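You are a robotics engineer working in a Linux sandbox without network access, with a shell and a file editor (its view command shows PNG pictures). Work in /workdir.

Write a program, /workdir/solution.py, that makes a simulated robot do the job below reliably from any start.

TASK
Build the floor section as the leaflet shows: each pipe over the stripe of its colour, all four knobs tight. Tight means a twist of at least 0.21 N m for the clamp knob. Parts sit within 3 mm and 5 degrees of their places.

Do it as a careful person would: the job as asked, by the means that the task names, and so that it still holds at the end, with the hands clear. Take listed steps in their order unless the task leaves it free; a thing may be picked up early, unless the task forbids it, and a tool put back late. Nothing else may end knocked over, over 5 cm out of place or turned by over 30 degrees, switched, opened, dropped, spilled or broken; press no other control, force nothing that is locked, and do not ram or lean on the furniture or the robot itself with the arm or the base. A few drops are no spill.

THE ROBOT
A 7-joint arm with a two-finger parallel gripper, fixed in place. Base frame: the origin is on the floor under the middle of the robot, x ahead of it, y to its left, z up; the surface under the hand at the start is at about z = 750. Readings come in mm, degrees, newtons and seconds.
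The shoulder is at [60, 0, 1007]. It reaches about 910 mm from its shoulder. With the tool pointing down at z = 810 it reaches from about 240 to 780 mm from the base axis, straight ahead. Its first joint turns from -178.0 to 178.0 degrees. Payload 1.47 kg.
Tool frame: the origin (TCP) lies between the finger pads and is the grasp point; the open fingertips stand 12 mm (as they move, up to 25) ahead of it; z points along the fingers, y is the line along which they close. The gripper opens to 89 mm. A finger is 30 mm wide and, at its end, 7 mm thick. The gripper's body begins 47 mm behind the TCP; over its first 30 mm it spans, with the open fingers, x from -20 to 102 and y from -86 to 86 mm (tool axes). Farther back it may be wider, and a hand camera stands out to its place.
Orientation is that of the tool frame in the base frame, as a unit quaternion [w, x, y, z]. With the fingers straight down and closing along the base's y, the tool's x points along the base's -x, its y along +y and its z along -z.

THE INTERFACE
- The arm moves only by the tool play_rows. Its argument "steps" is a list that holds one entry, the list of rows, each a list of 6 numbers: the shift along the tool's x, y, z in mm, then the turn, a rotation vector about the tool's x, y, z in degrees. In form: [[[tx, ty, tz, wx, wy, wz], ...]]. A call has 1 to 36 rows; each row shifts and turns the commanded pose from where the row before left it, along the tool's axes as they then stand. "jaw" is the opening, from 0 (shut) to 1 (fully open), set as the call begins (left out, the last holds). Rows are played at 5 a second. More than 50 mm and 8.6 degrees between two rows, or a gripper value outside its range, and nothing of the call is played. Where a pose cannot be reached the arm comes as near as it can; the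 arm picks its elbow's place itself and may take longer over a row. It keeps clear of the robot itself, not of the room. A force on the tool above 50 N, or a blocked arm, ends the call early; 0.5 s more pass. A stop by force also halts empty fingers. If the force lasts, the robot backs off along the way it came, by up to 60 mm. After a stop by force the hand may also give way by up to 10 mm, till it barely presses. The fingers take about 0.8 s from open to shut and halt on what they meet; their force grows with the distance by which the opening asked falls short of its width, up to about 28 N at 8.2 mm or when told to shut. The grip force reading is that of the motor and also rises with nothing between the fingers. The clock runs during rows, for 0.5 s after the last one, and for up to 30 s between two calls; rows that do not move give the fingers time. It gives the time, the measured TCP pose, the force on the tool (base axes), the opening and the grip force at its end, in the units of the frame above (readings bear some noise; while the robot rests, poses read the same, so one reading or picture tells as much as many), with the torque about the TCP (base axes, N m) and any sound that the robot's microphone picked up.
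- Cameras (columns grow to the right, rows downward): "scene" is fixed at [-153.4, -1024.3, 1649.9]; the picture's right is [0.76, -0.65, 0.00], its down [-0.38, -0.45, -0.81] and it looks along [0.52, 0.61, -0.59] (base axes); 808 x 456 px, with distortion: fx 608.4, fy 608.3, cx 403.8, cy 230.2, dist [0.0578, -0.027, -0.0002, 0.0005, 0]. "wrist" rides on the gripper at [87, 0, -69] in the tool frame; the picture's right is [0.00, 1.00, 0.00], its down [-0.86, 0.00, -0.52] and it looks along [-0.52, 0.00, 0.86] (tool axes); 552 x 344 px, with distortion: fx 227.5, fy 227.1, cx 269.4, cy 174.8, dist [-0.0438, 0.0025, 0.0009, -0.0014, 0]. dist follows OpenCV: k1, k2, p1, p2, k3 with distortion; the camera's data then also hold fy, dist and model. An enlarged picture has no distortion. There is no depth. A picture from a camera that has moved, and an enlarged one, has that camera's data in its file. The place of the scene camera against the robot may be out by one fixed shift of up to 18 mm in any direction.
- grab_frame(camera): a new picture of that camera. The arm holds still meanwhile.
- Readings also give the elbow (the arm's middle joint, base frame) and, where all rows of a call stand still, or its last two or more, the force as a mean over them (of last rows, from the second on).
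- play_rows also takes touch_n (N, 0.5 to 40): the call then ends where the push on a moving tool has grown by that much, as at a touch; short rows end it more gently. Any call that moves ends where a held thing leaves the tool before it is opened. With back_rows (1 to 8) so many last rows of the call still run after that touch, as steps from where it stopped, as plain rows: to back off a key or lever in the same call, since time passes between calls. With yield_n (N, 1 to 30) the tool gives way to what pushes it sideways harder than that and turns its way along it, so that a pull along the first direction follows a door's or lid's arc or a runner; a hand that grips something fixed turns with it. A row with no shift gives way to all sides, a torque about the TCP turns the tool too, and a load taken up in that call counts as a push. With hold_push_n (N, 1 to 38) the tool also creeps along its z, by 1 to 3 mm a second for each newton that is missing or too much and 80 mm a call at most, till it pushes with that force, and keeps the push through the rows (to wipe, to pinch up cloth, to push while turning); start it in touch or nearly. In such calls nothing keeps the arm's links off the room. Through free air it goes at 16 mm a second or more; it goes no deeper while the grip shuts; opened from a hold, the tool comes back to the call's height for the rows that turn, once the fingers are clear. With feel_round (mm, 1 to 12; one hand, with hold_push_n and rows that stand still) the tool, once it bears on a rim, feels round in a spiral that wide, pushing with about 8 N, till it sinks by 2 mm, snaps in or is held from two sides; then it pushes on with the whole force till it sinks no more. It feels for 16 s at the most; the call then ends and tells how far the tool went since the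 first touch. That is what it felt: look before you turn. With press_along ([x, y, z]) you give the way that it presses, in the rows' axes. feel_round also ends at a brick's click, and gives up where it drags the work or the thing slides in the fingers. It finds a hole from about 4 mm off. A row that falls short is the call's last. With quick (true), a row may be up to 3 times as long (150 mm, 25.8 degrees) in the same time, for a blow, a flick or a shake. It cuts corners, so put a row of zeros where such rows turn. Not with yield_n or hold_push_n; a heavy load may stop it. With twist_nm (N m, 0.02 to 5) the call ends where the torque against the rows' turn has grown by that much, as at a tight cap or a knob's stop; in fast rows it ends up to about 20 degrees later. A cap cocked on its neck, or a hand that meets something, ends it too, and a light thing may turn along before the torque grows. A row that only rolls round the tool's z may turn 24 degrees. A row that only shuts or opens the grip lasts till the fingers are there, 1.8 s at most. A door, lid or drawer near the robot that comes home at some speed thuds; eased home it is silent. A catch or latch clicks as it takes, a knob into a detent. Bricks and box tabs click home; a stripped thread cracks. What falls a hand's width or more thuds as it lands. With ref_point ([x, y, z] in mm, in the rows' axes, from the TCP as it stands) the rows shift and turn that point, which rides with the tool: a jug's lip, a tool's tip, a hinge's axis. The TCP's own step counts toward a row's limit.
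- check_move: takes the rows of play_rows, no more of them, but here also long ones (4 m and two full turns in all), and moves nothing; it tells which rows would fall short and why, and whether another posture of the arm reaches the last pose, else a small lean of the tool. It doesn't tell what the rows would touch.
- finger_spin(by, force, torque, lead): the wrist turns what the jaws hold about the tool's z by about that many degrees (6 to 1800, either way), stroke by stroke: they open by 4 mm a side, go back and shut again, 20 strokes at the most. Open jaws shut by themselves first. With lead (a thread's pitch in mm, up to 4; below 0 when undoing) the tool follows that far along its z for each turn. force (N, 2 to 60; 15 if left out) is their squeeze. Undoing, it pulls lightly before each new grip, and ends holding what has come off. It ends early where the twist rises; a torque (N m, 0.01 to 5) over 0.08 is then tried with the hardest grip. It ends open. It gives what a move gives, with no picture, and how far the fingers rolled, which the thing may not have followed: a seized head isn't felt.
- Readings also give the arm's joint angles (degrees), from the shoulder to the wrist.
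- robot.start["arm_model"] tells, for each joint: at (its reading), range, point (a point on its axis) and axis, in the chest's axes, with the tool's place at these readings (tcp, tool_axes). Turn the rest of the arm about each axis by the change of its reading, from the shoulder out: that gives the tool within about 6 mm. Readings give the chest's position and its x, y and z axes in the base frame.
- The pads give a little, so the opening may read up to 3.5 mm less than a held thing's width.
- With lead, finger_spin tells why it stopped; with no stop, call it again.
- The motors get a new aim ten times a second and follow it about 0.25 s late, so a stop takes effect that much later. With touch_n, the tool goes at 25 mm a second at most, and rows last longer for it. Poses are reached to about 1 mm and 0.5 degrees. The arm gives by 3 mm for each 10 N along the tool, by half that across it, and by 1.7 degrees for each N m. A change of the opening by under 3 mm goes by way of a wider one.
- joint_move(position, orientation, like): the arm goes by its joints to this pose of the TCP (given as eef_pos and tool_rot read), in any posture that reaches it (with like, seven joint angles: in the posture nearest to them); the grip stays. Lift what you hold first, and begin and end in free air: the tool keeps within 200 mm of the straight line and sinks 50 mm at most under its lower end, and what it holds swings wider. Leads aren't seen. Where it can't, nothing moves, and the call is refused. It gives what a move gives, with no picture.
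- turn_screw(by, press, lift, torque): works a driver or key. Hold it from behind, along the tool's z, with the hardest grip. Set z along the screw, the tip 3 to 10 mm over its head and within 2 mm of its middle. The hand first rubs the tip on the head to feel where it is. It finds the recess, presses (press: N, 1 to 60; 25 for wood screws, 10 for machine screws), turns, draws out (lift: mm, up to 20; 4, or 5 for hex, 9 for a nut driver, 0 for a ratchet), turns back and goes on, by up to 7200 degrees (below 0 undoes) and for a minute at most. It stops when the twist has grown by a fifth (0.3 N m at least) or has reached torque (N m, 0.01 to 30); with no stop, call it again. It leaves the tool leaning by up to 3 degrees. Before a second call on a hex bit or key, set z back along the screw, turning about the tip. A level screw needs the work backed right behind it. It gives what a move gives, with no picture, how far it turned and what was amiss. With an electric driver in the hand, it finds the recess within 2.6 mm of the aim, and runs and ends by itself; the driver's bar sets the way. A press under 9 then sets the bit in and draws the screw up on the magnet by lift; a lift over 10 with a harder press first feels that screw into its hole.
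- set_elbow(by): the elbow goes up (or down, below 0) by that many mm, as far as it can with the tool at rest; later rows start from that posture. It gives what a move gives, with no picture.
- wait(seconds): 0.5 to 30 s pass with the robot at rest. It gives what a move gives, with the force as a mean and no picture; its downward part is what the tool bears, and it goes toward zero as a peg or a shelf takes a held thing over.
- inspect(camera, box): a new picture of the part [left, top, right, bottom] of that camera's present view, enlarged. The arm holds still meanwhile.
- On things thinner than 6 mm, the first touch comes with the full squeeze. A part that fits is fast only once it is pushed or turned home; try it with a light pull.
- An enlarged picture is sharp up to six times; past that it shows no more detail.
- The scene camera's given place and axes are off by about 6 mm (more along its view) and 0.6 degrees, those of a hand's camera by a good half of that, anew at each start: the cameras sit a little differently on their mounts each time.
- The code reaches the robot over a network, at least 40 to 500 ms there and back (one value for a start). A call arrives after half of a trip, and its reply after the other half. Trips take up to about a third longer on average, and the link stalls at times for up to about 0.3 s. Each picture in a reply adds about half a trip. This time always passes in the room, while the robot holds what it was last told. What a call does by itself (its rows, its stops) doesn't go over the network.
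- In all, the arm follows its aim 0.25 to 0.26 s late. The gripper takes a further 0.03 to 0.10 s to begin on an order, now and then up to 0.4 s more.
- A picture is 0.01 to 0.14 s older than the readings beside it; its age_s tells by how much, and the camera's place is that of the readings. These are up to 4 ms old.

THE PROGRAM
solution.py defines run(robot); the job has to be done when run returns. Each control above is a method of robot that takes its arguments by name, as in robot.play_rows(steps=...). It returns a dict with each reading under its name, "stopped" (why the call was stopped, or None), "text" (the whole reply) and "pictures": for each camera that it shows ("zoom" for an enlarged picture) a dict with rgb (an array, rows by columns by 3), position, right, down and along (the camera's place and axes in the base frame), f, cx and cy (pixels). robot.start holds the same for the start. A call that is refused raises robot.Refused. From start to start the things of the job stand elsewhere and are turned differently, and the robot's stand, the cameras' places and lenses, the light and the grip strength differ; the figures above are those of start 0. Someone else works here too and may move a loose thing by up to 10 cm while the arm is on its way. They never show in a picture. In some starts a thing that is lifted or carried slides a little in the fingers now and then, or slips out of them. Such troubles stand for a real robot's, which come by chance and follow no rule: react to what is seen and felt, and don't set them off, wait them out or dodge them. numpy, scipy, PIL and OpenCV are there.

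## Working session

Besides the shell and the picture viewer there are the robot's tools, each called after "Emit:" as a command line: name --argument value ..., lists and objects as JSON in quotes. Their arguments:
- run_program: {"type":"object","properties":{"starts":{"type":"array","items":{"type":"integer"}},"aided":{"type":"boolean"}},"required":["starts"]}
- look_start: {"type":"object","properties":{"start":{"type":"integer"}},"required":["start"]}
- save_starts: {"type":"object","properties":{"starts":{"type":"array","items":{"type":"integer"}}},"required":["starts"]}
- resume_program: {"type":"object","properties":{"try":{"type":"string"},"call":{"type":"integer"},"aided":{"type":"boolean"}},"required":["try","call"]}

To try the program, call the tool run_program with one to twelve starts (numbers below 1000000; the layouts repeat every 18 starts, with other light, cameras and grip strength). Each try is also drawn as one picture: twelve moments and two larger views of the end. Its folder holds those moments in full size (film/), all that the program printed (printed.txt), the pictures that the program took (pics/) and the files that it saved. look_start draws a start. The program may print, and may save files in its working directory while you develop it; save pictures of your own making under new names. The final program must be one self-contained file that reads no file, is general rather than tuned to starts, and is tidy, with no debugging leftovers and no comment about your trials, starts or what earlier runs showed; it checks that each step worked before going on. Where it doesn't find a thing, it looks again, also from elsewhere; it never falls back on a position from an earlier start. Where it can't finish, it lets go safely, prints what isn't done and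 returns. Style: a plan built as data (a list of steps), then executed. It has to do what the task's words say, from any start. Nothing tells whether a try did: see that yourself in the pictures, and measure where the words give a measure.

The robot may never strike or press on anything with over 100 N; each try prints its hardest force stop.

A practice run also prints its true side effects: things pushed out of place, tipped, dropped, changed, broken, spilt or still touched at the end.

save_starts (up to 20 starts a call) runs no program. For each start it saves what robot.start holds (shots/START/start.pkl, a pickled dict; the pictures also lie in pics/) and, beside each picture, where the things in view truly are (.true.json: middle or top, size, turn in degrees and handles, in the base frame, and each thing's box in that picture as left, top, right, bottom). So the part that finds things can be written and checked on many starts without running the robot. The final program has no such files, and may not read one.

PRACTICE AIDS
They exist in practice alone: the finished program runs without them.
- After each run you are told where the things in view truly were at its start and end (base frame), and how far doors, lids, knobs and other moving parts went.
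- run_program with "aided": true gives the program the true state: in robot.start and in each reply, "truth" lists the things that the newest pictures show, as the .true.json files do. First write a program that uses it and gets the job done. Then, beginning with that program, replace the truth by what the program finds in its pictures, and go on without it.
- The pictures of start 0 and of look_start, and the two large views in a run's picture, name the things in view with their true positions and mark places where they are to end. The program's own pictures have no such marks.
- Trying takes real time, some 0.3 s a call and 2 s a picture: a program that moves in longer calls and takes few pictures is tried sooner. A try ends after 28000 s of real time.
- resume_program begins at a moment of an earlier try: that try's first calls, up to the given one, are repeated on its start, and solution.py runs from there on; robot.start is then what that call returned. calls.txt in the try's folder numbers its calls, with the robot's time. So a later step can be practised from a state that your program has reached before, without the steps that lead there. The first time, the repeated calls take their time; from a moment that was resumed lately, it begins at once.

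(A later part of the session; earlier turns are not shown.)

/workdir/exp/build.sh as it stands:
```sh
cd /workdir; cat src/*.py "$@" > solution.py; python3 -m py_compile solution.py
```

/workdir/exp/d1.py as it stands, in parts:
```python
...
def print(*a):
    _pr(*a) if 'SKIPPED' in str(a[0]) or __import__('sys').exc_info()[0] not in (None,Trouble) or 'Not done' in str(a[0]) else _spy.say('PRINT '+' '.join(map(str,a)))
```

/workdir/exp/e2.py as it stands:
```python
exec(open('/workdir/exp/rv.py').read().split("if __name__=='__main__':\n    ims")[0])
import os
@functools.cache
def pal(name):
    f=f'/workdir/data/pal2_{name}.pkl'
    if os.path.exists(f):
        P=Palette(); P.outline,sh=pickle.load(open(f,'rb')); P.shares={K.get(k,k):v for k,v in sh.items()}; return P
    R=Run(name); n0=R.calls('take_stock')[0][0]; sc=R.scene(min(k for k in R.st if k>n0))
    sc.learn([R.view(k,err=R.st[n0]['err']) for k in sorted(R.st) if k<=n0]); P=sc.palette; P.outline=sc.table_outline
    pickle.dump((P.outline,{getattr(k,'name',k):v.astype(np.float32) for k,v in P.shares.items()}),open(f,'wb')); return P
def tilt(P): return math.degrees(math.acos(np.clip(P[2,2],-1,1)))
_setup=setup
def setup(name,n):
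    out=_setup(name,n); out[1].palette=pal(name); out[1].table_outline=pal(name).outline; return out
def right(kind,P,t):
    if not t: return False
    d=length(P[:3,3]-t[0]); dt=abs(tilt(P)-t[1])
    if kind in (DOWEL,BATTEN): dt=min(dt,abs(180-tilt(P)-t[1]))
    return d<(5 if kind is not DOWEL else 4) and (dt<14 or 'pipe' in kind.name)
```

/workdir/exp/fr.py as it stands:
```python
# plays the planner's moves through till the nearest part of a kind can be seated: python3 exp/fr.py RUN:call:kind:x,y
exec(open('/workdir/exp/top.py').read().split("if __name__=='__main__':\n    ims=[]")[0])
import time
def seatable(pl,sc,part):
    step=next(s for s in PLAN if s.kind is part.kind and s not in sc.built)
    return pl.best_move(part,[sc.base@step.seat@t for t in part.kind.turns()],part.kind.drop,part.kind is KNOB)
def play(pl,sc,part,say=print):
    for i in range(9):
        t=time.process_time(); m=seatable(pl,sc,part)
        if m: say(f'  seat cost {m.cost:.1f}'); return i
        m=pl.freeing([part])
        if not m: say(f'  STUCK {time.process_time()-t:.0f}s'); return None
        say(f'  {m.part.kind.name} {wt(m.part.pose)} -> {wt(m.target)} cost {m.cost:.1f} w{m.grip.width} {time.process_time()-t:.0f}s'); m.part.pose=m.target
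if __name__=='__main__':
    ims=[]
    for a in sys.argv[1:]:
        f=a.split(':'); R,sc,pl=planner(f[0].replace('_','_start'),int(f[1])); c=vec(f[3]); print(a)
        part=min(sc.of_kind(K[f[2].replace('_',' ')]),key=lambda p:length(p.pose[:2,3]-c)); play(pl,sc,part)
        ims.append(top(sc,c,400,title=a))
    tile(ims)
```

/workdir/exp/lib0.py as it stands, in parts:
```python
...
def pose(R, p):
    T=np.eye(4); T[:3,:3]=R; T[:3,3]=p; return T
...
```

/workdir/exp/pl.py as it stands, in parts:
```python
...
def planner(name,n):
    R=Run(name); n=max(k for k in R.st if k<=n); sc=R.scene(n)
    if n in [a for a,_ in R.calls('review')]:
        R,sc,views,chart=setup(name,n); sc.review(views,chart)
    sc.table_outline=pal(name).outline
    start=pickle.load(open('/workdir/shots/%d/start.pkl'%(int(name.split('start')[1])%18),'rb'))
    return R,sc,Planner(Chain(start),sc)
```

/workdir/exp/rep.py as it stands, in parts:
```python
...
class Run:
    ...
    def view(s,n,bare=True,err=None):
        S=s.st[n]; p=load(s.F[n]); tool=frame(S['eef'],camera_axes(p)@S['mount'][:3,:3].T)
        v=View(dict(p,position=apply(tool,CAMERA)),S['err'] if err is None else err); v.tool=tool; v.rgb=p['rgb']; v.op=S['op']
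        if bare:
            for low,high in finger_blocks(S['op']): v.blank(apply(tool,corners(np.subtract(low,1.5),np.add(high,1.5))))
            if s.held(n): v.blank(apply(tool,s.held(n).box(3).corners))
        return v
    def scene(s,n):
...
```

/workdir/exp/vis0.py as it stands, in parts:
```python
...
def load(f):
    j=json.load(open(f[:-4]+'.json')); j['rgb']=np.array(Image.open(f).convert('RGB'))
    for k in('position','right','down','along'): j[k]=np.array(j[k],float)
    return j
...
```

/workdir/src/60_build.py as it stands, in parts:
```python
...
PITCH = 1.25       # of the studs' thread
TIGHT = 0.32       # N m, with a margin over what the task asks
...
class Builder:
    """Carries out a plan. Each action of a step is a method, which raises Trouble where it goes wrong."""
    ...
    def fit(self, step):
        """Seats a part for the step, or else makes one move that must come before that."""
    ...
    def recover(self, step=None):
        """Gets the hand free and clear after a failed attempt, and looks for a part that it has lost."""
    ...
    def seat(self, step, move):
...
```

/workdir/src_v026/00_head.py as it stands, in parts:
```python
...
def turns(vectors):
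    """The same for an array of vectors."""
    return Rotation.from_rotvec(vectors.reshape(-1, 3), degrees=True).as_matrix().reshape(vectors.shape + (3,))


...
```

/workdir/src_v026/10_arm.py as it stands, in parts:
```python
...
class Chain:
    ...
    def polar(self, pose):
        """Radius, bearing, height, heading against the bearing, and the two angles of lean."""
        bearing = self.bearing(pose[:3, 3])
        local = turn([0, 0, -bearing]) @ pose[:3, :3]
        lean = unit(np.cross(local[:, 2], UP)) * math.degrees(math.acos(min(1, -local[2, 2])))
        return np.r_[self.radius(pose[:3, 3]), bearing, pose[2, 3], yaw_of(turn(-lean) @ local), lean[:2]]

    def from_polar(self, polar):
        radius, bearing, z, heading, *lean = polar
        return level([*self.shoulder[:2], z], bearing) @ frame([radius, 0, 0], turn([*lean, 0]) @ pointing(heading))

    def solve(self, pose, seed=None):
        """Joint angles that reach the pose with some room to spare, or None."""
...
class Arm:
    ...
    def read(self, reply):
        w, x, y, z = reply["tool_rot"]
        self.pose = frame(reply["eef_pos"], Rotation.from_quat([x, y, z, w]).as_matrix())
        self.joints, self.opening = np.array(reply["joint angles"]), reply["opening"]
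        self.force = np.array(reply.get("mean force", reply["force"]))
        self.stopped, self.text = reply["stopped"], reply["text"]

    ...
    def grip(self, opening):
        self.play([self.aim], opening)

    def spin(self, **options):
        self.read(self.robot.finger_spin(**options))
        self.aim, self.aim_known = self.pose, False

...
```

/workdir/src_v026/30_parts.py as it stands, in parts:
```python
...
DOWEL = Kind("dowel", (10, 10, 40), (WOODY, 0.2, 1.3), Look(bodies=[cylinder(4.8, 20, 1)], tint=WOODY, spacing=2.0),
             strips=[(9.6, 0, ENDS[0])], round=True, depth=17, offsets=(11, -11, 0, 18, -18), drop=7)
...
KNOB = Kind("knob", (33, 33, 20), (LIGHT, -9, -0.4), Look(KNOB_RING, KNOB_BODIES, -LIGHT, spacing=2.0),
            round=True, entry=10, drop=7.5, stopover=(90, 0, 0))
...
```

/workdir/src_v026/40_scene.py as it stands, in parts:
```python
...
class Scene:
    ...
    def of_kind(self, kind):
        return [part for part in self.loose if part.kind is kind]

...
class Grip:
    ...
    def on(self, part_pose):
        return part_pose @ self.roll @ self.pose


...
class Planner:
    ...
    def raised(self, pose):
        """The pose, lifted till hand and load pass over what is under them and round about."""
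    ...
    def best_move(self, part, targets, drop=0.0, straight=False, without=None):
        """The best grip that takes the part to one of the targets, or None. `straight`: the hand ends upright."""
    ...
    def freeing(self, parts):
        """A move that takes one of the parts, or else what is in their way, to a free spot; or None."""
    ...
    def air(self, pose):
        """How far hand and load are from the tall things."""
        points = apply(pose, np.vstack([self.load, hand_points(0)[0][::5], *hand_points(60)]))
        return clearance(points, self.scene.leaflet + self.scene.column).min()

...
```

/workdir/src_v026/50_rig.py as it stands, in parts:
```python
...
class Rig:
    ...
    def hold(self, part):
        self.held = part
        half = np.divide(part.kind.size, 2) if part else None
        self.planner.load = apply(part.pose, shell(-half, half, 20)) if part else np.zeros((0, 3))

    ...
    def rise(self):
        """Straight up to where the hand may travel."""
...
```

```bash
cd /workdir; cat exp/rv.py | head -60; cat exp/fr2.py; cat exp/cr.py; cat exp/rep.py
```

```text
# replays a review: RUN call [n views]
exec(open('/workdir/exp/rep.py').read().split("if __name__")[0])
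import time
def desc(p): return f'{p.kind.name} {p.pose[:3,3]} y{yaw_of(p.pose):.0f} t{math.degrees(math.acos(np.clip(p.pose[2,2],-1,1))):.0f} '+(f'{p.fit.support:.2f} n{p.fit.count}' if hasattr(p,'fit') else '')
def setup(name,n):
    R=Run(name); m=re.search(rf'^#{n} t\d+ review (\d+) views at \[(.*?)\] r(\d+)',R.log,re.M)
    ns=[k for k in sorted(R.st) if k<=n][-(int(m[1]) if m else 5):]; sc=R.scene(ns[-1]); views=[R.view(k) for k in ns]
    c,r=(vec(m[2]),float(m[3])) if m else (np.mean([v.ground(v.centre,765)[:2] for v in views],axis=0),170)
    return R,sc,views,Chart(views,c-r,c+r,sc.leaflet)
def paint(views,sc,before=()):
    ims=[]
    for v in views:
        im=v.rgb.copy()
        for p in sc.loose: draw(v,p.look(),p.pose,(0,255,255) if p in before else (0,255,0),im)
        ims.append(im)
    return ims
if __name__=='__main__':
    ims=[]
    for n in sys.argv[2:]:
        R,sc,views,chart=setup(sys.argv[1],int(n)); before=list(sc.loose); print('missing',[k.name for k in KIT if sc.missing(k)]); t=time.time()
        sc.review(views,chart); print(f'{time.time()-t:.0f}s gone',[desc(p) for p in before if p not in sc.loose],'new',[desc(p) for p in sc.loose if p not in before],'missing',[k.name for k in KIT if sc.missing(k)])
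        ims+=paint(views,sc,before)[:6]; ims+=[0*ims[0]]*(-len(ims)%3)
    sheet(ims,3,.95)
exec(open('/workdir/exp/fr.py').read().split("if __name__=='__main__':\n    ims=[]\n    for a in sys.argv[1:]:\n        f=a.split(':'); R,sc,pl=planner(f[0].replace('_','_start'),int(f[1])); c=")[0])
def why(pl,pose,opening,boxes,names):
    tips,rest=(apply(pose,p) for p in hand_points(opening))
    if tips[:,2].min()<pl.scene.floor-.5 or rest[:,2].min()<pl.scene.floor+6: return 'floor'
    for back,rise in ((0,0),(20,0),(20,25),(20,70)):
        sh=way_out(pose)*back+UP*rise
        for b,n in zip(boxes,names):
            if clearance(tips+sh,[b]).min()<.5: return 'tips '+n
            if clearance(rest+sh,[b]).min()<3.5: return 'body '+n
    j=pl.chain.solve(pose)
    if j is None: return 'reach'
    if not pl.arm_is_clear(j): return 'arm'
    if pl.chain.solve(pl.raised(pose),j) is None: return 'raised'
    return 'OK'
for a in sys.argv[1:]:
    f=a.split(':'); R,sc,pl=planner(f[0].replace('_','_start'),int(f[1])); c=vec(f[3]); print(a)
    part=min(sc.of_kind(K[f[2].replace('_',' ')]),key=lambda p:length(p.pose[:2,3]-c))
    todo=[part]+pl.blockers(part)
    for p in todo:
        th=sc.things(p); names=[str(getattr(m,'name',m)) for m,_ in th]
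        print(' ',p.kind.name,wt(p.pose),'cover',pl.cover(p) and pl.cover(p).kind.name,collections.Counter(why(pl,g.on(p.pose),g.opening,[b for _,b in th],names) for g in grips(p,sc)).most_common())
        print('    spots',len(sc.free_spots(p,pl.chain,AS_IT_IS,45)),len(sc.free_spots(p,pl.chain,AS_IT_IS,100)),'way',bool(pl.way_round(p)))
# crops round a point in the last views: python3 exp/cr.py RUN:call:x,y,z:r[:nviews] ...
exec(open('/workdir/exp/rep.py').read().split("if __name__")[0])
def crop(v,p,r,size=200):
    c=v.project(np.array(p,float)); h=r*v.scale(np.array(p,float)); k=size/(2*h)
    return cv2.warpAffine(v.rgb,np.array([[k,0,size/2-k*c[0]],[0,k,size/2-k*c[1]]]),(size,size),flags=cv2.INTER_CUBIC)
def tile(rows,out='/workdir/pics/m.png'):
    n=max(map(len,rows)); cv2.imwrite(out,np.vstack([np.hstack(r+[0*r[0]]*(n-len(r))) for r in rows])[...,::-1])
if __name__=='__main__':
    rows=[]
    for a in sys.argv[1:]:
        f=a.split(':'); R=Run(f[0].replace('_','_start')); ns=[k for k in sorted(R.st) if k<=int(f[1])][-int((f+[5])[4]):]
        rows.append([crop(R.view(k),vec(f[2]),float(f[3])) for k in ns]); cv2.putText(rows[-1][0],f[0]+':'+f[1],(2,12),0,.4,(255,0,0),1)
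    tile(rows)
import sys,glob,pickle,json,re,types
sys.path.insert(0,'/workdir/exp')
from vis0 import load
exec(''.join(open(f).read() for f in sorted(glob.glob(__import__("os").environ.get("SRC","/workdir/src")+"/*.py"))))
np.set_printoptions(suppress=True,linewidth=200,precision=1)
K={k.name:k for k in KIT}; PLAN=leaflet_plan()
def vec(s): return np.array([float(x) for x in re.findall(r'-?\d+\.?\d*(?:e-?\d+)?',s)])
def tw(v): return frame(v[:3],turn(v[3:]))
def wt(T): return np.r_[T[:3,3],turn_of(T[:3,:3])]
class Run:
    def __init__(s,name):
        s.dir='/workdir/runs/'+name; s.st=pickle.load(open(s.dir+'/state.pkl','rb'))
        s.F=dict(zip(sorted(s.st),sorted(glob.glob(s.dir+'/pics/*zoom.png') or glob.glob('/workdir/data/'+name+'/*zoom.png'),key=lambda f:int(f.split('/')[-1].split('_')[0])))); s.log=open(s.dir+'/log.txt').read()
    def calls(s,what): return [(int(n),r) for n,r in re.findall(r'^#(\d+) t\d+ '+what+' (.*)',s.log,re.M)]
    def held(s,n):
        h=s.st[n]['held']; return Part(K[h[0][0]],h[0][1]) if h else None
    def view(s,n,bare=True,err=None):
        S=s.st[n]; p=load(s.F[n]); tool=frame(S['eef'],camera_axes(p)@S['mount'][:3,:3].T)
        v=View(dict(p,position=apply(tool,CAMERA)),S['err'] if err is None else err); v.tool=tool; v.rgb=p['rgb']; v.op=S['op']
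        if bare:
            for low,high in finger_blocks(S['op']): v.blank(apply(tool,corners(np.subtract(low,1.5),np.add(high,1.5))))
            if s.held(n): v.blank(apply(tool,s.held(n).box(3).corners))
        return v
    def scene(s,n):
        S=s.st[n]; sc=Scene(np.array([60.,0,1007])); sc.base,sc.floor,sc.table_colour=S['base'],S['floor'],S['colour']
        sc.leaflet=[Box(p,-h,h) for p,h in S['leaflet']]
        sc.loose=[Part(K[k],p) for k,p in S['loose'] if k in K]; sc.built={st:Part(K[k],p) for k,p in S['built'] for st in [min((x for x in PLAN if x.kind is K[k] and x.action=='fit'),key=lambda x:apart(x.seat,p))]}
        sc.fixtures=[Box(p,-h,h) for p,h in S.get('fixtures',[])]; sc.missed=S.get('missed',[]); sc.taken=[Box(p,-h,h) for p,h in S.get('taken',[])]
        first=next((s.st[k] for k in sorted(s.st) if s.st[k]['loose']),None)
        if first: sc.table_outline=ConvexHull(np.vstack([K[k].box(p).corners[:,:2] for k,p in first['loose'] if k in K])).equations
        if S.get('outline') is not None: sc.table_outline=S['outline']
        return sc
    def truth(s,n,name=''): return [t for t in s.st[n]['truth'] or [] if name in t['name']]
def draw(v,look,pose,col,img=None,screens=()):
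    img=v.rgb.copy() if img is None else img
    pts=look.visible(v,pose,screens)[0]
    for u in v.project(apply(pose,pts)): cv2.circle(img,tuple(np.round(u*16).astype(int)),14,col,-1,cv2.LINE_AA,4)
    return img
def sheet(ims,cols=3,scale=.85,out='/workdir/pics/m.png'):
    ims=[cv2.resize(cv2.copyMakeBorder(i[:347,:552],0,max(0,347-i.shape[0]),0,max(0,552-i.shape[1]),0),None,fx=scale,fy=scale,interpolation=cv2.INTER_AREA) for i in ims]
    while len(ims)%cols: ims.append(0*ims[0])
    cv2.imwrite(out,np.vstack([np.hstack(ims[i:i+cols]) for i in range(0,len(ims),cols)])[...,::-1])
if __name__=='__main__':
    R=Run(sys.argv[1]); ims=[]
    for n in sys.argv[4:]:
        im=R.view(int(n)).rgb.copy(); cv2.putText(im,n,(4,18),0,.6,(255,0,0),2); ims.append(im)
    sheet(ims,int(sys.argv[2]),float(sys.argv[3]))
```

```bash
cd /workdir; cat exp/fr.py; cat > exp/t1.py <<'EOF'
exec(open('/workdir/exp/fr.py').read().split("if __name__=='__main__':\n    ims=[]\n    for a in sys.argv[1:]:\n        f=a.split(':'); R,sc,pl=planner(f[0].replace('_','_start'),int(f[1])); c=")[0])
R,sc,pl=planner('026_start70',216)
part=[p for p in sc.of_kind(DOWEL)][0]
step=PLAN[5]
seats=[sc.base@step.seat@t for t in DOWEL.turns()]
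mv=pl.best_move(part,seats,DOWEL.drop)
print('direct',mv and mv.cost)
mv=mv or pl.freeing([part])
g=mv.grip.on(part.pose); print(mv.cost,pl.chain.polar(g),pl.chain.polar(mv.target@mv.grip.pose),wt(mv.target))
v=R.view(216); print(pl.chain.polar(v.tool))
a,b=v.tool,pl.raised(g)
print(pl.chain.solve(a),pl.chain.solve(b))
f,l=pl.chain.polar(a),pl.chain.polar(b); j=None
for s in np.linspace(0,1,12):
    p=pl.raised(pl.chain.from_polar(f+(l-f)*s)); j2=pl.chain.solve(p,j); print(pl.chain.polar(p),j2,pl.air(p)); j=j2
EOF
OMP_NUM_THREADS=1 python3 exp/t1.py
```

```text
# plays the planner's moves through till the nearest part of a kind can be seated: python3 exp/fr.py RUN:call:kind:x,y
exec(open('/workdir/exp/top.py').read().split("if __name__=='__main__':\n    ims=[]")[0])
import time
def seatable(pl,sc,part):
    step=next(s for s in PLAN if s.kind is part.kind and s not in sc.built)
    return pl.best_move(part,[sc.base@step.seat@t for t in part.kind.turns()],part.kind.drop,part.kind is KNOB)
def play(pl,sc,part,say=print):
    for i in range(9):
        t=time.process_time(); m=seatable(pl,sc,part)
        if m: say(f'  seat cost {m.cost:.1f}'); return i
        m=pl.freeing([part])
        if not m: say(f'  STUCK {time.process_time()-t:.0f}s'); return None
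        say(f'  {m.part.kind.name} {wt(m.part.pose)} -> {wt(m.target)} cost {m.cost:.1f} w{m.grip.width} {time.process_time()-t:.0f}s'); m.part.pose=m.target
if __name__=='__main__':
    ims=[]
    for a in sys.argv[1:]:
        f=a.split(':'); R,sc,pl=planner(f[0].replace('_','_start'),int(f[1])); c=vec(f[3]); print(a)
        part=min(sc.of_kind(K[f[2].replace('_',' ')]),key=lambda p:length(p.pose[:2,3]-c)); play(pl,sc,part)
        ims.append(top(sc,c,400,title=a))
    tile(ims)
direct 12.17840580308336
12.17840580308336 [545.6  66.6 774.7  14.3  14.8 -58.1] [395.  -16.9 797.6 -32.9  16.3  25.2] [ 425.   -99.8  778.1   -0.    -0.  -139.8]
[513.5  65.6 863.3  14.9   3.9 -15.5]
[ 64.5   8.    0.4 131.3   9.2  25.5 -23.4] [  64.5   11.6   -0.8  134.2  147.7   28.6 -159.5]
[513.5  65.6 863.3  14.9   3.9 -15.5] [ 64.5   8.    0.4 131.3   9.2  25.5 -23.4] 25.0
[516.5  65.7 862.8  14.9   4.9 -19.4] [ 64.9   7.4   0.5 133.9  14.4  19.8 -28. ] 25.0
[519.4  65.8 862.4  14.8   5.9 -23.3] [ 65.5   7.3   0.8 136.1  22.4  14.3 -35. ] 25.0
[522.3  65.9 861.9  14.8   6.9 -27.2] None 25.0
[525.2  65.9 861.5  14.7   7.9 -31. ] None 25.0
[528.1  66.  861.   14.6   8.9 -34.9] None 25.0
[531.   66.1 860.5  14.6   9.8 -38.8] None 25.0
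[534.   66.2 860.2  14.5  10.8 -42.6] None 25.0
[536.9  66.3 859.9  14.5  11.8 -46.5] [  68.3   11.1   -0.2  129.6  130.7   12.3 -140. ] 25.0
[539.8  66.4 859.5  14.4  12.8 -50.4] [  66.8   11.1   -0.4  130.8  138.7   17.1 -148.9] 25.0
[542.7  66.5 858.9  14.3  13.8 -54.3] [  65.3   11.3   -0.3  132.4  144.    22.6 -155.2] 25.0
[545.6  66.6 858.2  14.3  14.8 -58.1] [  63.9   11.7   -0.2  134.2  147.7   28.6 -159.7] 25.0
```

```bash
cd /workdir; python3 - <<'EOF'
import re
L=open('runs/026_start57/log.txt').read().split('\n')
for l in L:
    m=re.match(r'\s*#(\d+)',l)
    if m and 866<=int(m[1])<=935: print(l[:250])
EOF
```

```text
   #866 t2350 play_rows 10 {} [500.3, -46.5, 900.9] F[1.2, 0.2, -0.4] op32.0 g27.3 
#866 t2350 pull -0.4 rose 3.0
   #867 t2351 play_rows 1 {} [500.3, -46.6, 903.3] F[0.0, -0.2, -0.3] op32.0 g28.1 
   #868 t2352 play_rows 1 {} [499.8, -45.9, 900.5] F[0.2, -0.1, -0.2] op32.0 g28.0 
   #869 t2355 play_rows 8 {} [498.6, -46.7, 901.6] F[0.2, -0.2, 0.0] op32.0 g27.3 
   #870 t2356 play_rows 1 {} [497.6, -46.2, 900.2] F[0.2, 0.3, 0.2] op32.0 g27.8 
#870 t2356 home_in [-0.57, -0.06, 0.7, 0.15, 0.06, 0.05] aim [-0.1  0.1  0.  -0.2  0.3  0. ]
   #871 t2358 play_rows 7 {'touch_n': 7} [499.2, -46.6, 894.2] F[2.8, -0.6, -0.9] op32.0 g28.3 ['stopped in row 7: TOUCH']
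#871 t2358 peck (-1.1, 0) gap 4.2 end 3.0
   #872 t2361 play_rows 10 {} [497.0, -45.9, 892.1] F[3.4, 0.9, -8.3] op32.0 g28.0 
#872 t2361 pull -8.4 rose -2.1
   #873 t2363 play_rows 1 {} [497.1, -45.9, 892.0] F[-1.1, -0.3, -3.7] op32.0 g27.6 
   #874 t2428 finger_spin  {'by': 1440, 'lead': 1.25, 'torque': 0.32} [497.8, -48.1, 890.1] F[1.0, -0.4, 0.8] op48.6 g0.0 ['fingers rolled: 1010.0', 'strokes: 7']
   #875 t2491 finger_spin  {'by': 1440, 'lead': 1.25, 'torque': 0.32} [497.7, -48.1, 887.6] F[-0.4, 0.7, 0.7] op47.8 g0.1 ['fingers rolled: 615.0', 'strokes: 6']
   #876 t2551 finger_spin  {'by': 1440, 'lead': 1.25, 'torque': 0.32} [497.5, -48.0, 887.6] F[0.9, 0.3, -0.2] op48.8 g0.2 ['fingers rolled: 417.0', 'strokes: 9', 'stopped: the twist at the wrist rose to the torque asked for']
   #877 t2553 play_rows 4 {} [491.8, -48.8, 923.5] F[-0.1, -0.1, 0.5] op48.8 g0.1 
   #878 t2554 joint_move  {} [492.0, -48.8, 923.0] F[-1.4, 0.4, -0.7] op48.8 g0.1 
#878 t2554 PRINT fit knob 2: done
   #879 t2558 play_rows 15 {} [288.2, 404.2, 868.6] F[0.3, -1.2, 0.0] op48.8 g0.0 
#880 t2558 aim_at knob sup 1.00 n 86
   #881 t2562 joint_move  {} [288.2, 403.7, 869.7] F[0.9, 0.9, -0.4] op48.8 g0.1 
   #882 t2564 play_rows 5 {'jaw': 0.5280898876404494} [339.4, 421.1, 859.9] F[-0.6, 0.4, -0.4] op46.5 g0.0 
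   #883 t2565 play_rows 1 {} [339.2, 420.8, 845.1] F[0.0, 0.3, 0.6] op46.5 g0.0 
   #884 t2569 play_rows 17 {'touch_n': 4.0} [339.4, 420.8, 781.1] F[-0.6, -0.7, 0.0] op46.5 g0.0 
   #885 t2571 play_rows 1 {'jaw': 0.0} [339.4, 420.9, 781.5] F[0.3, -0.3, -0.8] op32.8 g27.7 
   #886 t2573 play_rows 6 {} [339.3, 420.5, 866.0] F[0.3, 0.5, -1.4] op32.8 g27.7 
   #887 t2575 joint_move  {} [339.7, 421.3, 866.9] F[-0.4, -0.2, 0.6] op32.8 g28.1 
#887 t2575 take knob at [339.3 421.2 760.1   0.   -0.   21. ] cost 0.1 held [   0.1   -0.    21.4 -179.9   -0.     0. ]
   #888 t2579 play_rows 12 {} [371.3, 78.1, 923.4] F[-0.2, 0.2, -1.0] op32.8 g28.4 
#889 t2579 track_base True [435.8, 13.66, -92.84]
#890 t2579 check_hold knob still 0.93 [-0.   0.2 -1.1] r-0.3 slid 0.93 [-0.   0.2 -1.1] r-0.3 
   #891 t2582 play_rows 1 {} [370.6, 77.1, 913.2] F[-0.1, 0.6, -0.9] op32.8 g27.9 
   #892 t2584 play_rows 6 {'touch_n': 4.0} [370.9, 77.2, 901.3] F[-0.4, 0.5, 0.4] op32.8 g27.5 
#892 t2584 home_in [0.22, 0.02, 0.1, -0.15, 0.09, -0.1] aim [0. 0. 0. 0. 0. 0.]
   #893 t2586 play_rows 7 {'touch_n': 7} [370.7, 77.3, 896.1] F[0.1, -0.1, 0.5] op32.8 g27.9 ['stopped in row 7: TOUCH']
#893 t2586 peck (0, 0) gap 5.7 end 3.0
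   #894 t2589 play_rows 10 {} [370.5, 77.5, 895.8] F[4.3, 2.5, -7.4] op32.8 g28.6 
#894 t2589 pull -6.9 rose -0.3
   #895 t2590 play_rows 1 {} [370.5, 77.6, 895.8] F[-0.8, -0.6, 2.3] op32.8 g28.1 
   #896 t2654 finger_spin  {'by': 1440, 'lead': 1.25, 'torque': 0.32} [371.2, 77.3, 892.5] F[1.0, 1.1, 0.0] op48.7 g0.0 ['fingers rolled: 1030.0', 'strokes: 7']
   #897 t2690 finger_spin  {'by': 1440, 'lead': 1.25, 'torque': 0.32} [371.3, 77.2, 891.8] F[0.1, -1.2, 1.0] op32.0 g28.2 ['fingers rolled: 190.0', 'strokes: 5', 'stopped: the arm has no room for the strokes']
   #898 t2707 finger_spin  {'by': 1440, 'lead': 1.25, 'torque': 0.32} [371.3, 77.2, 892.0] F[0.1, -0.2, 0.7] op32.0 g28.3 ['fingers rolled: 0.0', 'strokes: 3', 'stopped: the arm has no room for the strokes']
   #899 t2724 finger_spin  {'by': 1440, 'lead': 1.25, 'torque': 0.32} [371.3, 77.2, 892.2] F[-0.8, 0.9, 0.3] op32.0 g27.7 ['fingers rolled: 0.0', 'strokes: 3', 'stopped: the arm has no room for the strokes']
   #900 t2740 finger_spin  {'by': 1440, 'lead': 1.25, 'torque': 0.32} [371.1, 77.1, 892.3] F[-0.2, -0.1, 0.1] op32.0 g28.4 ['fingers rolled: 0.0', 'strokes: 3', 'stopped: the arm has no room for the strokes']
   #901 t2741 play_rows 4 {} [371.1, 77.1, 892.2] F[0.8, 0.3, -0.3] op32.0 g28.1 ["out of reach, approached as far as the arm can: row 1 (row 1: the arm would meet the robot's body; short by 3.0 mm and 0.0 degrees)"]
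   #902 t2745 joint_move  {} [368.2, 89.9, 951.7] F[-0.3, -0.4, 0.3] op0.1 g22.1 ['stopped: the held thing left the tool; the commanded pose is now the measured one']
   #903 t2747 joint_move  {} [368.0, 89.9, 951.3] F[0.1, 0.0, -0.1] op0.1 g21.9 
   #904 t2750 play_rows 9 {} [380.0, 88.8, 948.8] F[-0.2, 0.0, 0.2] op0.1 g22.0 
   #906 t2755 play_rows 14 {} [359.5, 87.2, 949.0] F[-0.1, 0.8, 0.4] op0.1 g21.6 
   #908 t2759 play_rows 12 {} [319.5, 64.8, 939.3] F[0.2, -0.4, -0.9] op0.1 g21.4 
   #910 t2763 play_rows 12 {} [365.2, 63.0, 948.8] F[0.4, -0.3, 0.2] op0.1 g22.1 
   #912 t2766 joint_move  {} [365.2, 62.8, 948.7] F[0.4, -0.2, 0.5] op0.1 g21.5 
   #913 t2770 play_rows 14 {} [384.3, 70.1, 948.8] F[-0.1, 1.1, -0.2] op0.1 g22.0 
#914 t2770 seat_fit red pipe 1 views 5 sup 0.36 n 287 d [-7.8  3.7  0.8]
#914 t2770 seat_fit blue pipe 1 views 5 sup 0.32 n 229 d [-9.4  1.7  1.4]
#914 t2770 review 5 views at [370.9  76.9] r165 14s GONE [] UNBUILT ['guard 2', 'red pipe 1', 'guard 1', 'blue pipe 1', 'guard 3'] NEW knob [355.3  95.4 871.7] y162 t1 0.93 | guard [441.6 137.9 832.1] y-3 t0 -1.00 TRUE-est [-14.6  20.1  -0.1] tilt 0 
#914 t2770 PRINT fit knob 3: the knob does not take on its thread
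   #915 t2786 play_rows 4 {} [435.5, 105.7, 970.6] F[-1.1, -0.3, -0.2] op0.1 g21.5 
   #917 t2791 play_rows 14 {} [441.5, 107.5, 971.5] F[-0.7, -0.5, -0.4] op0.1 g21.5 
   #919 t2795 play_rows 12 {} [392.0, 90.7, 965.1] F[0.4, 0.4, 0.7] op0.1 g21.7 
   #921 t2799 play_rows 12 {} [443.2, 100.7, 971.7] F[-0.3, 0.5, 0.0] op0.1 g21.5 
   #923 t2804 play_rows 14 {} [437.6, 100.4, 971.6] F[0.4, 0.0, 0.3] op0.1 g22.0 
#924 t2804 review 5 views at [440.3 103.5] r210 28s GONE [('guard', [442.0, 138.0, 832.0]), ('guard', [436.0, 14.0, 832.0])] UNBUILT [] NEW guard [427.7 158.6 832.1] y-1 t0 0.83 TRUE-est [-0.7 -0.6 -0.1] tilt 0 | guard [423.5  34.3 848.3] y178 t176 0
   #925 t2834 play_rows 4 {} [433.8, 45.4, 949.5] F[-0.2, -0.1, 0.3] op0.1 g21.6 
   #927 t2839 play_rows 14 {} [413.6, 45.8, 949.1] F[0.2, -0.3, 0.6] op0.1 g21.4 
   #929 t2843 play_rows 12 {} [370.2, 29.3, 939.0] F[0.2, -0.1, 0.1] op0.1 g21.5 
   #931 t2847 play_rows 12 {} [415.7, 21.4, 949.9] F[0.1, -0.1, 0.4] op0.1 g21.5 
   #933 t2852 play_rows 14 {} [436.1, 25.5, 949.6] F[0.3, 0.4, -0.1] op0.1 g21.2 
#934 t2852 review 5 views at [423.5  34.3] r165 50s GONE [('guard', [429.0, -112.0, 832.0]), ('guard', [428.0, 159.0, 832.0]), ('red pipe', [403.0, -22.0, 830.0]), ('blue pipe', [438.0, -13.0, 830.0])] UNBUILT [] NEW guard [422.  -90.6 832.2] y179 t1
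   #935 t2884 joint_move  {} [436.3, 25.6, 949.2] F[-0.1, 0.4, -0.5] op0.1 g21.6 
```

```bash
cd /workdir; ls runs/026_start57 | head -20; sed -n '893,903p' runs/026_start57/calls.txt | cut -c1-300; grep -l "no room for the strokes" runs/*/log.txt; grep -h "finger_spin" runs/02[1346]*/log.txt | grep -o "'stopped[^']*'" | sort | uniq -c; grep -h "robot's body" runs/*/log.txt | wc -l; grep -h "out of reach" runs/02[346]*/log.txt | cut -c1-330 | tail -30
```

```text
calls.txt
film
film.png
log.txt
pics
printed.txt
solution.py
state.pkl
893 2586.2 s play_rows
894 2589.2 s play_rows
895 2590.4 s play_rows
896 2653.5 s finger_spin
897 2690.4 s finger_spin
898 2707.0 s finger_spin
899 2723.5 s finger_spin
900 2740.1 s finger_spin
901 2741.3 s play_rows
902 2745.1 s joint_move
903 2747.2 s joint_move
runs/026_start57/log.txt
      4 'stopped: the arm has no room for the strokes'
     82 'stopped: the twist at the wrist rose to the torque asked for'
1
   #394 t690 play_rows 1 {} [659.4, -426.3, 826.4] F[-0.1, 0.8, -1.7] op44.2 g27.8 ['out of reach, approached as far as the arm can: row 1 (row 1: the arm is stretched; short by 1.0 mm and 4.0 degrees)']
   #901 t2741 play_rows 4 {} [371.1, 77.1, 892.2] F[0.8, 0.3, -0.3] op32.0 g28.1 ["out of reach, approached as far as the arm can: row 1 (row 1: the arm would meet the robot's body; short by 3.0 mm and 0.0 degrees)"]
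   #451 t852 play_rows 15 {} [650.9, 475.5, 917.7] F[-0.2, -0.5, -2.3] op38.1 g28.1 ['out of reach, approached as far as the arm can: row 13 (row 13: the arm is stretched; short by 10.0 mm and 0.0 degrees)']
```

```bash
cd /workdir; cat > exp/spint.py <<'EOF'

_plan2=leaflet_plan
def _dx(s,plan):
    steps=[x for x in plan if x.kind is KNOB and x.action=='fit']
    steps.sort(key=lambda x:(s.scene.base@x.seat)[0,3])
    for st in steps[:2]:
        try: s.fit(st)
        except Trouble as e: print('trouble',e); s.recover()
Builder.execute=_dx
def _sdown(s):
    s.rig.hold(None); print('before',s.arm.pose[:3,3],s.arm.joints)
    for _ in range(3):
        s.arm.spin(by=1440,lead=PITCH,torque=TIGHT); print('  ',s.arm.joints,s.arm.pose[2,3].round(1),[l for l in s.arm.text.split('\n') if l.startswith(('stopped','elbow','fingers r','strokes'))])
        if s.arm.stopped: break
    s.arm.grip(48); s.rig.rise(); return True
Builder.screw_down=_sdown
EOF
sh exp/build.sh exp/log.py exp/spint.py; python3 - <<'EOF'
import pickle
s=pickle.load(open('/workdir/shots/0/start.pkl','rb')) if __import__('os').path.exists('/workdir/shots/0/start.pkl') else None
print(s['arm_model']['range'] if s else __import__('os').listdir('/workdir/shots'))
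EOF
```

```text
[[-175.0, 175.0], [-116.0, 118.0], [-175.0, 175.0], [-3.0, 181.0], [-175.0, 175.0], [-95.0, 178.0], [-175.0, 175.0]]
```

Emit:
run_program --starts '[57,58]' --aided true

```text
start 57: the program ran to its end; ended at 616 s after 119 calls; force stops 0; side effects: none; picture: runs/027_start57/film.png
truly, at the start (base frame, mm): floor section base middle [438.0, 15.0, 808.0], turned -92.0 degrees; fluted dowel middle [330.0, 264.0, 770.0], turned -110.0 degrees; fluted dowel middle [583.0, 216.0, 770.0], turned -6.0 degrees; fluted dowel middle [480.0, 467.0, 770.0], turned -130.0 degrees; fluted dowel middle [327.0, 198.0, 770.0], turned -124.0 degrees; fluted dowel middle [195.0, 81.0, 770.0], turned -130.0 degrees; fluted dowel middle [297.0, 331.0, 770.0], turned -53.0 degrees; notched joist middle [453.0, 229.0, 781.0], turned -82.0 degrees; pipe guard middle [319.0, -439.0, 759.0], turned -103.0 degrees; notched joist middle [609.0, 484.0, 781.0], turned -74.0 degrees; pipe guard middle [438.0, -398.0, 759.0], turned -91.0 degrees; notched joist middle [501.0, 387.0, 781.0], turned -82.0 degrees; pipe guard middle [613.0, -382.0, 759.0], turned 22.0 degrees; red pipe middle [244.0, 9.0, 766.0], turned -93.0 degrees; blue pipe middle [290.0, 6.0, 766.0], turned -93.0 degrees; floor batten middle [370.0, -202.0, 759.0], turned 0.0 degrees
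truly, at the end (base frame, mm): floor section base middle [436.0, 16.0, 808.0], turned -92.0 degrees; fluted dowel middle [330.0, 264.0, 770.0], turned -110.0 degrees; fluted dowel middle [583.0, 216.0, 770.0], turned -6.0 degrees; fluted dowel middle [327.0, 198.0, 770.0], turned -124.0 degrees; fluted dowel middle [195.0, 81.0, 770.0], turned -130.0 degrees; fluted dowel middle [297.0, 331.0, 770.0], turned -53.0 degrees; notched joist middle [453.0, 229.0, 781.0], turned -82.0 degrees; pipe guard middle [319.0, -439.0, 759.0], turned -103.0 degrees; notched joist middle [609.0, 484.0, 781.0], turned -74.0 degrees; pipe guard middle [438.0, -398.0, 759.0], turned -91.0 degrees; notched joist middle [501.0, 387.0, 781.0], turned -82.0 degrees; pipe guard middle [613.0, -382.0, 759.0], turned 22.0 degrees; red pipe middle [244.0, 9.0, 766.0], turned -93.0 degrees; blue pipe middle [290.0, 6.0, 766.0], turned -93.0 degrees; floor batten middle [370.0, -202.0, 759.0], turned 0.0 degrees; floor batten middle [405.0, -280.0, 759.0], turned 3.0 degrees
#87 t217 before [367.6 -42.7 896.9] [  2.  -27.   -9.8 154.5  -5.7  52.   58.4]
#88 t286    [  4.1 -26.9 -11.9 154.7  -7.   51.6  16. ] 894.4 ['elbow: [-27.3, -14.5, 1289.3]', 'fingers rolled: 677.0', 'strokes: 5']
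#89 t347    [-83.3 -69.6  64.3 149.5  58.   84.4 162.1] 892.4 ['elbow: [76.3, 271.5, 1128.1]', 'fingers rolled: 740.0', 'strokes: 5']
#90 t410    [  1.6 -26.7  -9.5 155.2  -5.5  51.1  11.9] 891.8 ['elbow: [-23.1, -13.2, 1294.0]', 'fingers rolled: 523.0', 'strokes: 4']
#112 t451 before [370.2  77.7 896. ] [ 49.7 -29.6 -34.9 152.4 -20.8  54.   77.8]
#113 t514    [-10.  -26.1  24.3 152.8  12.5  52.  141.4] 893.1 ['elbow: [-21.1, 33.9, 1288.7]', 'fingers rolled: 990.0', 'strokes: 7']
#114 t576    [-23.1 -28.8  36.7 152.3  21.   54.  175.2] 890.3 ['elbow: [-22.8, 72.4, 1283.4]', 'fingers rolled: 940.0', 'strokes: 6']
#115 t609    [  7.6 -23.    6.4 152.8   3.4  51.   15.5] 889.0 ['elbow: [-6.9, -3.7, 1296.7]', 'fingers rolled: 184.0', 'strokes: 4', 'stopped: the twist at the wrist rose to the torque asked for']
#119 t615 Not done: fit dowel 1, fit dowel 2, fit dowel 3, fit dowel 4, fit dowel 5, fit dowel 6, fit joist 1, fit joist 2, fit joist 3, fit red pipe 1, fit blue pipe 1, fit guard 1, fit guard 2, fit guard 3, inspect pipes and guards, fit batten 1, fit batten 2, fit knob 1, fit knob 2, tighten knob 1, tighten knob 2, tighten knob 3, tighten knob 4, inspect the section
calls 119 pics 33 clock 615.4 cpu 91

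start 58: the program ran to its end; ended at 403 s after 102 calls; force stops 0; side effects: none; picture: runs/027_start58/film.png
truly, at the start (base frame, mm): floor section base middle [427.0, 64.0, 808.0], turned -90.0 degrees; fluted dowel middle [218.0, 304.0, 770.0], turned -35.0 degrees; fluted dowel middle [237.0, 521.0, 770.0], turned -123.0 degrees; fluted dowel middle [213.0, 352.0, 770.0], turned -49.0 degrees; fluted dowel middle [285.0, 483.0, 770.0], turned -7.0 degrees; fluted dowel middle [222.0, 558.0, 770.0], turned -79.0 degrees; fluted dowel middle [556.0, 185.0, 770.0], turned 16.0 degrees; notched joist middle [465.0, 287.0, 781.0], turned -89.0 degrees; pipe guard middle [290.0, -358.0, 759.0], turned -163.0 degrees; notched joist middle [486.0, 349.0, 781.0], turned -86.0 degrees; pipe guard middle [383.0, -415.0, 759.0], turned 170.0 degrees; notched joist middle [510.0, 488.0, 781.0], turned 76.0 degrees; pipe guard middle [637.0, -359.0, 759.0], turned 57.0 degrees; red pipe middle [205.0, -45.0, 758.0], turned -92.0 degrees; blue pipe middle [296.0, 55.0, 766.0], turned -90.0 degrees; floor batten middle [413.0, -165.0, 759.0], turned 1.0 degrees
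truly, at the end (base frame, mm): floor section base middle [427.0, 64.0, 808.0], turned -90.0 degrees; fluted dowel middle [218.0, 304.0, 770.0], turned -35.0 degrees; fluted dowel middle [237.0, 521.0, 770.0], turned -123.0 degrees; fluted dowel middle [213.0, 352.0, 770.0], turned -49.0 degrees; fluted dowel middle [285.0, 483.0, 770.0], turned -7.0 degrees; fluted dowel middle [222.0, 558.0, 770.0], turned -79.0 degrees; fluted dowel middle [556.0, 185.0, 770.0], turned 16.0 degrees; notched joist middle [465.0, 287.0, 781.0], turned -89.0 degrees; pipe guard middle [290.0, -358.0, 759.0], turned -163.0 degrees; notched joist middle [486.0, 349.0, 781.0], turned -86.0 degrees; pipe guard middle [383.0, -415.0, 759.0], turned 170.0 degrees; notched joist middle [510.0, 488.0, 781.0], turned 76.0 degrees; pipe guard middle [637.0, -359.0, 759.0], turned 57.0 degrees; red pipe middle [205.0, -45.0, 758.0], turned -92.0 degrees; blue pipe middle [296.0, 55.0, 766.0], turned -90.0 degrees; floor batten middle [413.0, -165.0, 759.0], turned 1.0 degrees
#76 t186 trouble the hand touched something 12 mm above the grip
#95 t230 before [358.9   4.1 895.9] [ -3.6 -29.2   4.6 156.4   2.5  52.6  58.6]
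#96 t298    [ 14.  -29.9 -13.3 156.9  -8.5  52.    9.3] 893.5 ['elbow: [-34.0, -36.8, 1284.3]', 'fingers rolled: 843.0', 'strokes: 6']
#97 t369    [-27.9 -32.4  29.4 156.6  17.9  53.3 169. ] 890.0 ['elbow: [-34.4, 76.9, 1278.1]', 'fingers rolled: 1080.0', 'strokes: 7']
#98 t397    [-10.6 -29.3  12.1 157.3   6.2  51.2 118.5] 889.3 ['elbow: [-34.2, 28.4, 1287.2]', 'fingers rolled: 134.0', 'strokes: 3', 'stopped: the twist at the wrist rose to the torque asked for']
#102 t403 Not done: fit dowel 1, fit dowel 2, fit dowel 3, fit dowel 4, fit dowel 5, fit dowel 6, fit joist 1, fit joist 2, fit joist 3, fit red pipe 1, fit blue pipe 1, fit guard 1, fit guard 2, fit guard 3, inspect pipes and guards, fit batten 1, fit batten 2, fit knob 1, fit knob 2, fit knob 3, tighten knob 1, tighten knob 2, tighten knob 3, tighten knob 4, inspect the section
calls 102 pics 32 clock 402.6 cpu 76
```

```bash
cd /workdir; cat > exp/lg.py <<'EOF'
# python3 exp/lg.py 026_57 from to [all]
import re,sys
n,s=sys.argv[1].split('_')
for l in open(f'/workdir/runs/{n}_start{s}/log.txt'):
    m=re.match(r'(\s*)#(\d+)',l)
    if m and int(sys.argv[2])<=int(m[2])<=int(sys.argv[3]) and (len(sys.argv)>4 or not m[1]): print(l.rstrip()[:int(__import__('os').environ.get('W',230))])
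EOF
W=330 python3 exp/lg.py 026_66 222 318
```

```text
#225 t388 take joist at [559.6 362.4 781.6  -0.   -0.    8.3] cost 0.1 held [ -0.5   0.   28.  180.    0.   -0.4] TRUE-est [ 0.4 -0.4 -0.6] tilt 0
#229 t395 DROPPED joist from [512.1  99.  923.6]
#229 t395 PRINT fit joist 2: harness: the held thing left the tool
#240 t415 review 5 views at [468.8  30.5] r248 12s GONE [] UNBUILT [] NEW  MISSING ['joist']
#251 t447 review 5 views at [559.6 362.4] r248 8s GONE [] UNBUILT [] NEW  MISSING ['joist']
#253 t460 aim_at joist sup 0.99 n 111
#258 t469 take joist at [592.2 435.9 781.6  -0.   -0.    3. ] cost 0.1 held [  -1.     0.    27.2 -180.    -0.    -0.5] TRUE-est [-0.2  0.1 -0.6] tilt 0
#260 t473 track_base True [495.84, 68.6, -96.74]
#261 t473 check_hold joist still 0.75 [-0.  -0.1 -0.2] r0.0 slid 0.75 [-0.  -0.1 -0.2] r0.0  TRUE-est [ 0.4 -0.1 -0.4] tilt 0
#266 t479 track_base True [495.77, 68.77, -96.75]
#267 t479 check_hold joist still 0.24 [-0.2  0.   0.3] r-0.7 slid 0.39 [-2.7  0.  -0.7] r-9.4 MOVED TRUE-est [-1.3  0.4 11.5] tilt 0
#267 t479 PRINT fit joist 2: the part is not to be made out in the fingers
#268 t481 set_down at [592.2 435.9 781.6  -0.   -0.    3. ] tool [688.4  39.3 808.6 -36.2  -0.1  -0.2]
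#275 t499 aim_at joist sup 0.95 n 128
#281 t510 take joist at [598.  438.3 781.6  -0.   -0.    0. ] cost 2.7 held [ -34.1    0.    28.3   -0.  -179.8   -0. ] TRUE-est [ 0.  -0.3 -0.6] tilt 0
#283 t516 track_base True [495.82, 68.61, -96.72]
#284 t516 check_hold joist still 0.85 [-0.2  0.1 -0.4] r-0.8 slid 0.85 [-0.2  0.1 -0.4] r-0.8  TRUE-est [-0.5  0.3  0.1] tilt 0
#290 t524 track_base True [496.08, 68.97, -96.74]
#291 t524 check_hold joist still 0.25 [ 0.1 -0.  -0.1] r0.2 slid 0.44 [ -3.7  -0.  -11.4] r-16.8 MOVED TRUE-est [-1.9  0.1 13.4] tilt 1
#291 t524 PRINT fit joist 2: the part is not to be made out in the fingers
#292 t526 set_down at [598.  438.3 781.6  -0.   -0.    0. ] tool [667.7  41.  809.7 139.    0.4   0.4]
#300 t548 aim_at joist sup 0.57 n 128
#306 t559 take joist at [602.5 437.6 781.6  -0.   -0.   -0.4] cost 3.2 held [-36.7  -0.   23.  179.3   0.   15.7] TRUE-est [ 2.5  0.4 -0.6] tilt 0
#308 t562 track_base True [495.75, 68.81, -96.74]
#309 t562 check_hold joist still 0.84 [-0.2 -0.   0.4] r-0.9 slid 0.84 [-0.2 -0.   0.4] r-0.9  TRUE-est [ 1.9 -0.2 -0.5] tilt 0
#314 t569 track_base True [496.01, 68.78, -96.73]
#315 t569 check_hold joist still 0.24 [-0.4  0.1 -1.5] r-1.9 slid 0.24 [-0.4  0.1 -1.5] r-1.9  TRUE-est [-0.5  0.   8.3] tilt 0
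#315 t569 PRINT fit joist 2: the part is not to be made out in the fingers
#316 t571 set_down at [602.5 437.6 781.6  -0.   -0.   -0.4] tool [721.8  37.3 811.5 -37.6  -6.6  -8.6]
```

```bash
cd /workdir; python3 - <<'EOF'
import pickle
st=pickle.load(open('runs/026_start66/state.pkl','rb')); print([k for k in sorted(st) if 228<k<295])
EOF
python3 exp/rep.py 026_start66 3 0.8 $(python3 -c "
import pickle
st=pickle.load(open('runs/026_start66/state.pkl','rb')); k=[k for k in sorted(st) if 228<k<=267]; print(*k[-6:])")
```

```text
[232, 234, 236, 238, 240, 243, 245, 247, 249, 251, 253, 260, 261, 266, 267, 275, 283, 284, 290, 291]
```

View /workdir/pics/m.png

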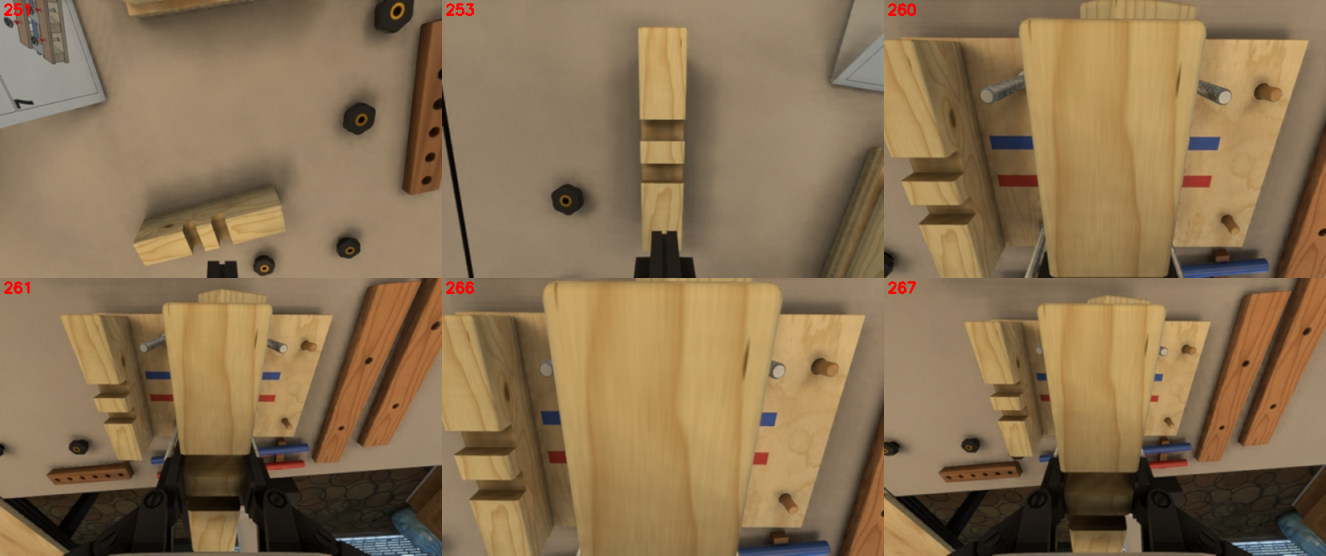

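```bash
cd /workdir; cat exp/dbg.py; python3 exp/rep.py 026_start66 3 0.8 232 234 236 238 240; python3 - <<'EOF'
import pickle
st=pickle.load(open('runs/026_start66/state.pkl','rb'))
print([t for t in st[240]['truth'] if 'joist' in t['name']])
EOF
```

```text
# all fits of a find near a point: python3 exp/dbg.py 024_49:471:guard:x,y,z [hint]
exec(open('/workdir/exp/e2.py').read())
ims=[]
for a in sys.argv[1:]:
    f=a.split(':'); name=f[0].replace('_','_start'); R,sc,views,chart=setup(name,int(f[1])); kind=K[f[2].replace('_',' ')]; c=vec(f[3])
    sc.loose=[p for p in sc.loose if not (p.kind is kind and length(p.pose[:3,3]-c)<30)]
    hints=[Part(K[k],p).pose for n in sorted(R.st) if int(f[1])-11<n<=int(f[1])+1 for k,p in R.st[n]['loose'] if K[k] is kind and length(p[:3,3]-c)<30][:1]
    F=Finder(views,sc); ps=F.find(kind,chart,1,hints); F0=Finder(views,sc)
    print(a,'found',[desc(p) for p in ps],'truth',[(t['centre'],t['tilt']) for t in R.truth(int(f[1]),kind.name)], 'hints',len(hints))
    near=sorted([x for x in F.fits if length(x.pose[:3,3]-c)<30],key=Fit.score,reverse=True)
    for x in near[:6]: print('  ',desc(Part(kind,x.pose)),f'sup {x.support:.2f} n {x.count} fill {x.fill:.2f} score {x.score():.2f} possible {F0.possible(kind,x)}')
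    if near:
        for v in F0.near(near[0].pose[:3,3],5):
            im=draw(v,kind.all_round or kind.look,near[0].pose,(0,255,0),screens=F0.screens); u=v.project(near[0].pose[:3,3]); h=max(kind.size)*.8*v.scale(c); k=200/(2*h)
            ims.append(cv2.warpAffine(im,np.array([[k,0,100-k*u[0]],[0,k,100-k*u[1]]]),(200,200),flags=cv2.INTER_CUBIC))
        ims+=[0*ims[0]]*(-len(ims)%5)
if ims: cv2.imwrite('/workdir/pics/m.png',np.vstack([np.hstack(ims[i:i+5]) for i in range(0,len(ims),5)])[...,::-1])
[{'name': 'notched joist', 'centre': [510.0, 193.0, 807.0], 'size': [38.0, 186.0, 63.0], 'yaw': -97.0, 'tilt': 0, 'foot_top_z': [776.0, 839.0]}, {'name': 'notched joist', 'centre': [512.0, 47.0, 809.0], 'size': [38.0, 186.0, 63.0], 'yaw': 83.0, 'tilt': 126, 'foot_top_z': [775.0, 843.0]}, {'name': 'notched joist', 'centre': [592.0, 436.0, 781.0], 'size': [38.0, 186.0, 63.0], 'yaw': -87.0, 'tilt': 0, 'foot_top_z': [750.0, 813.0]}]
```

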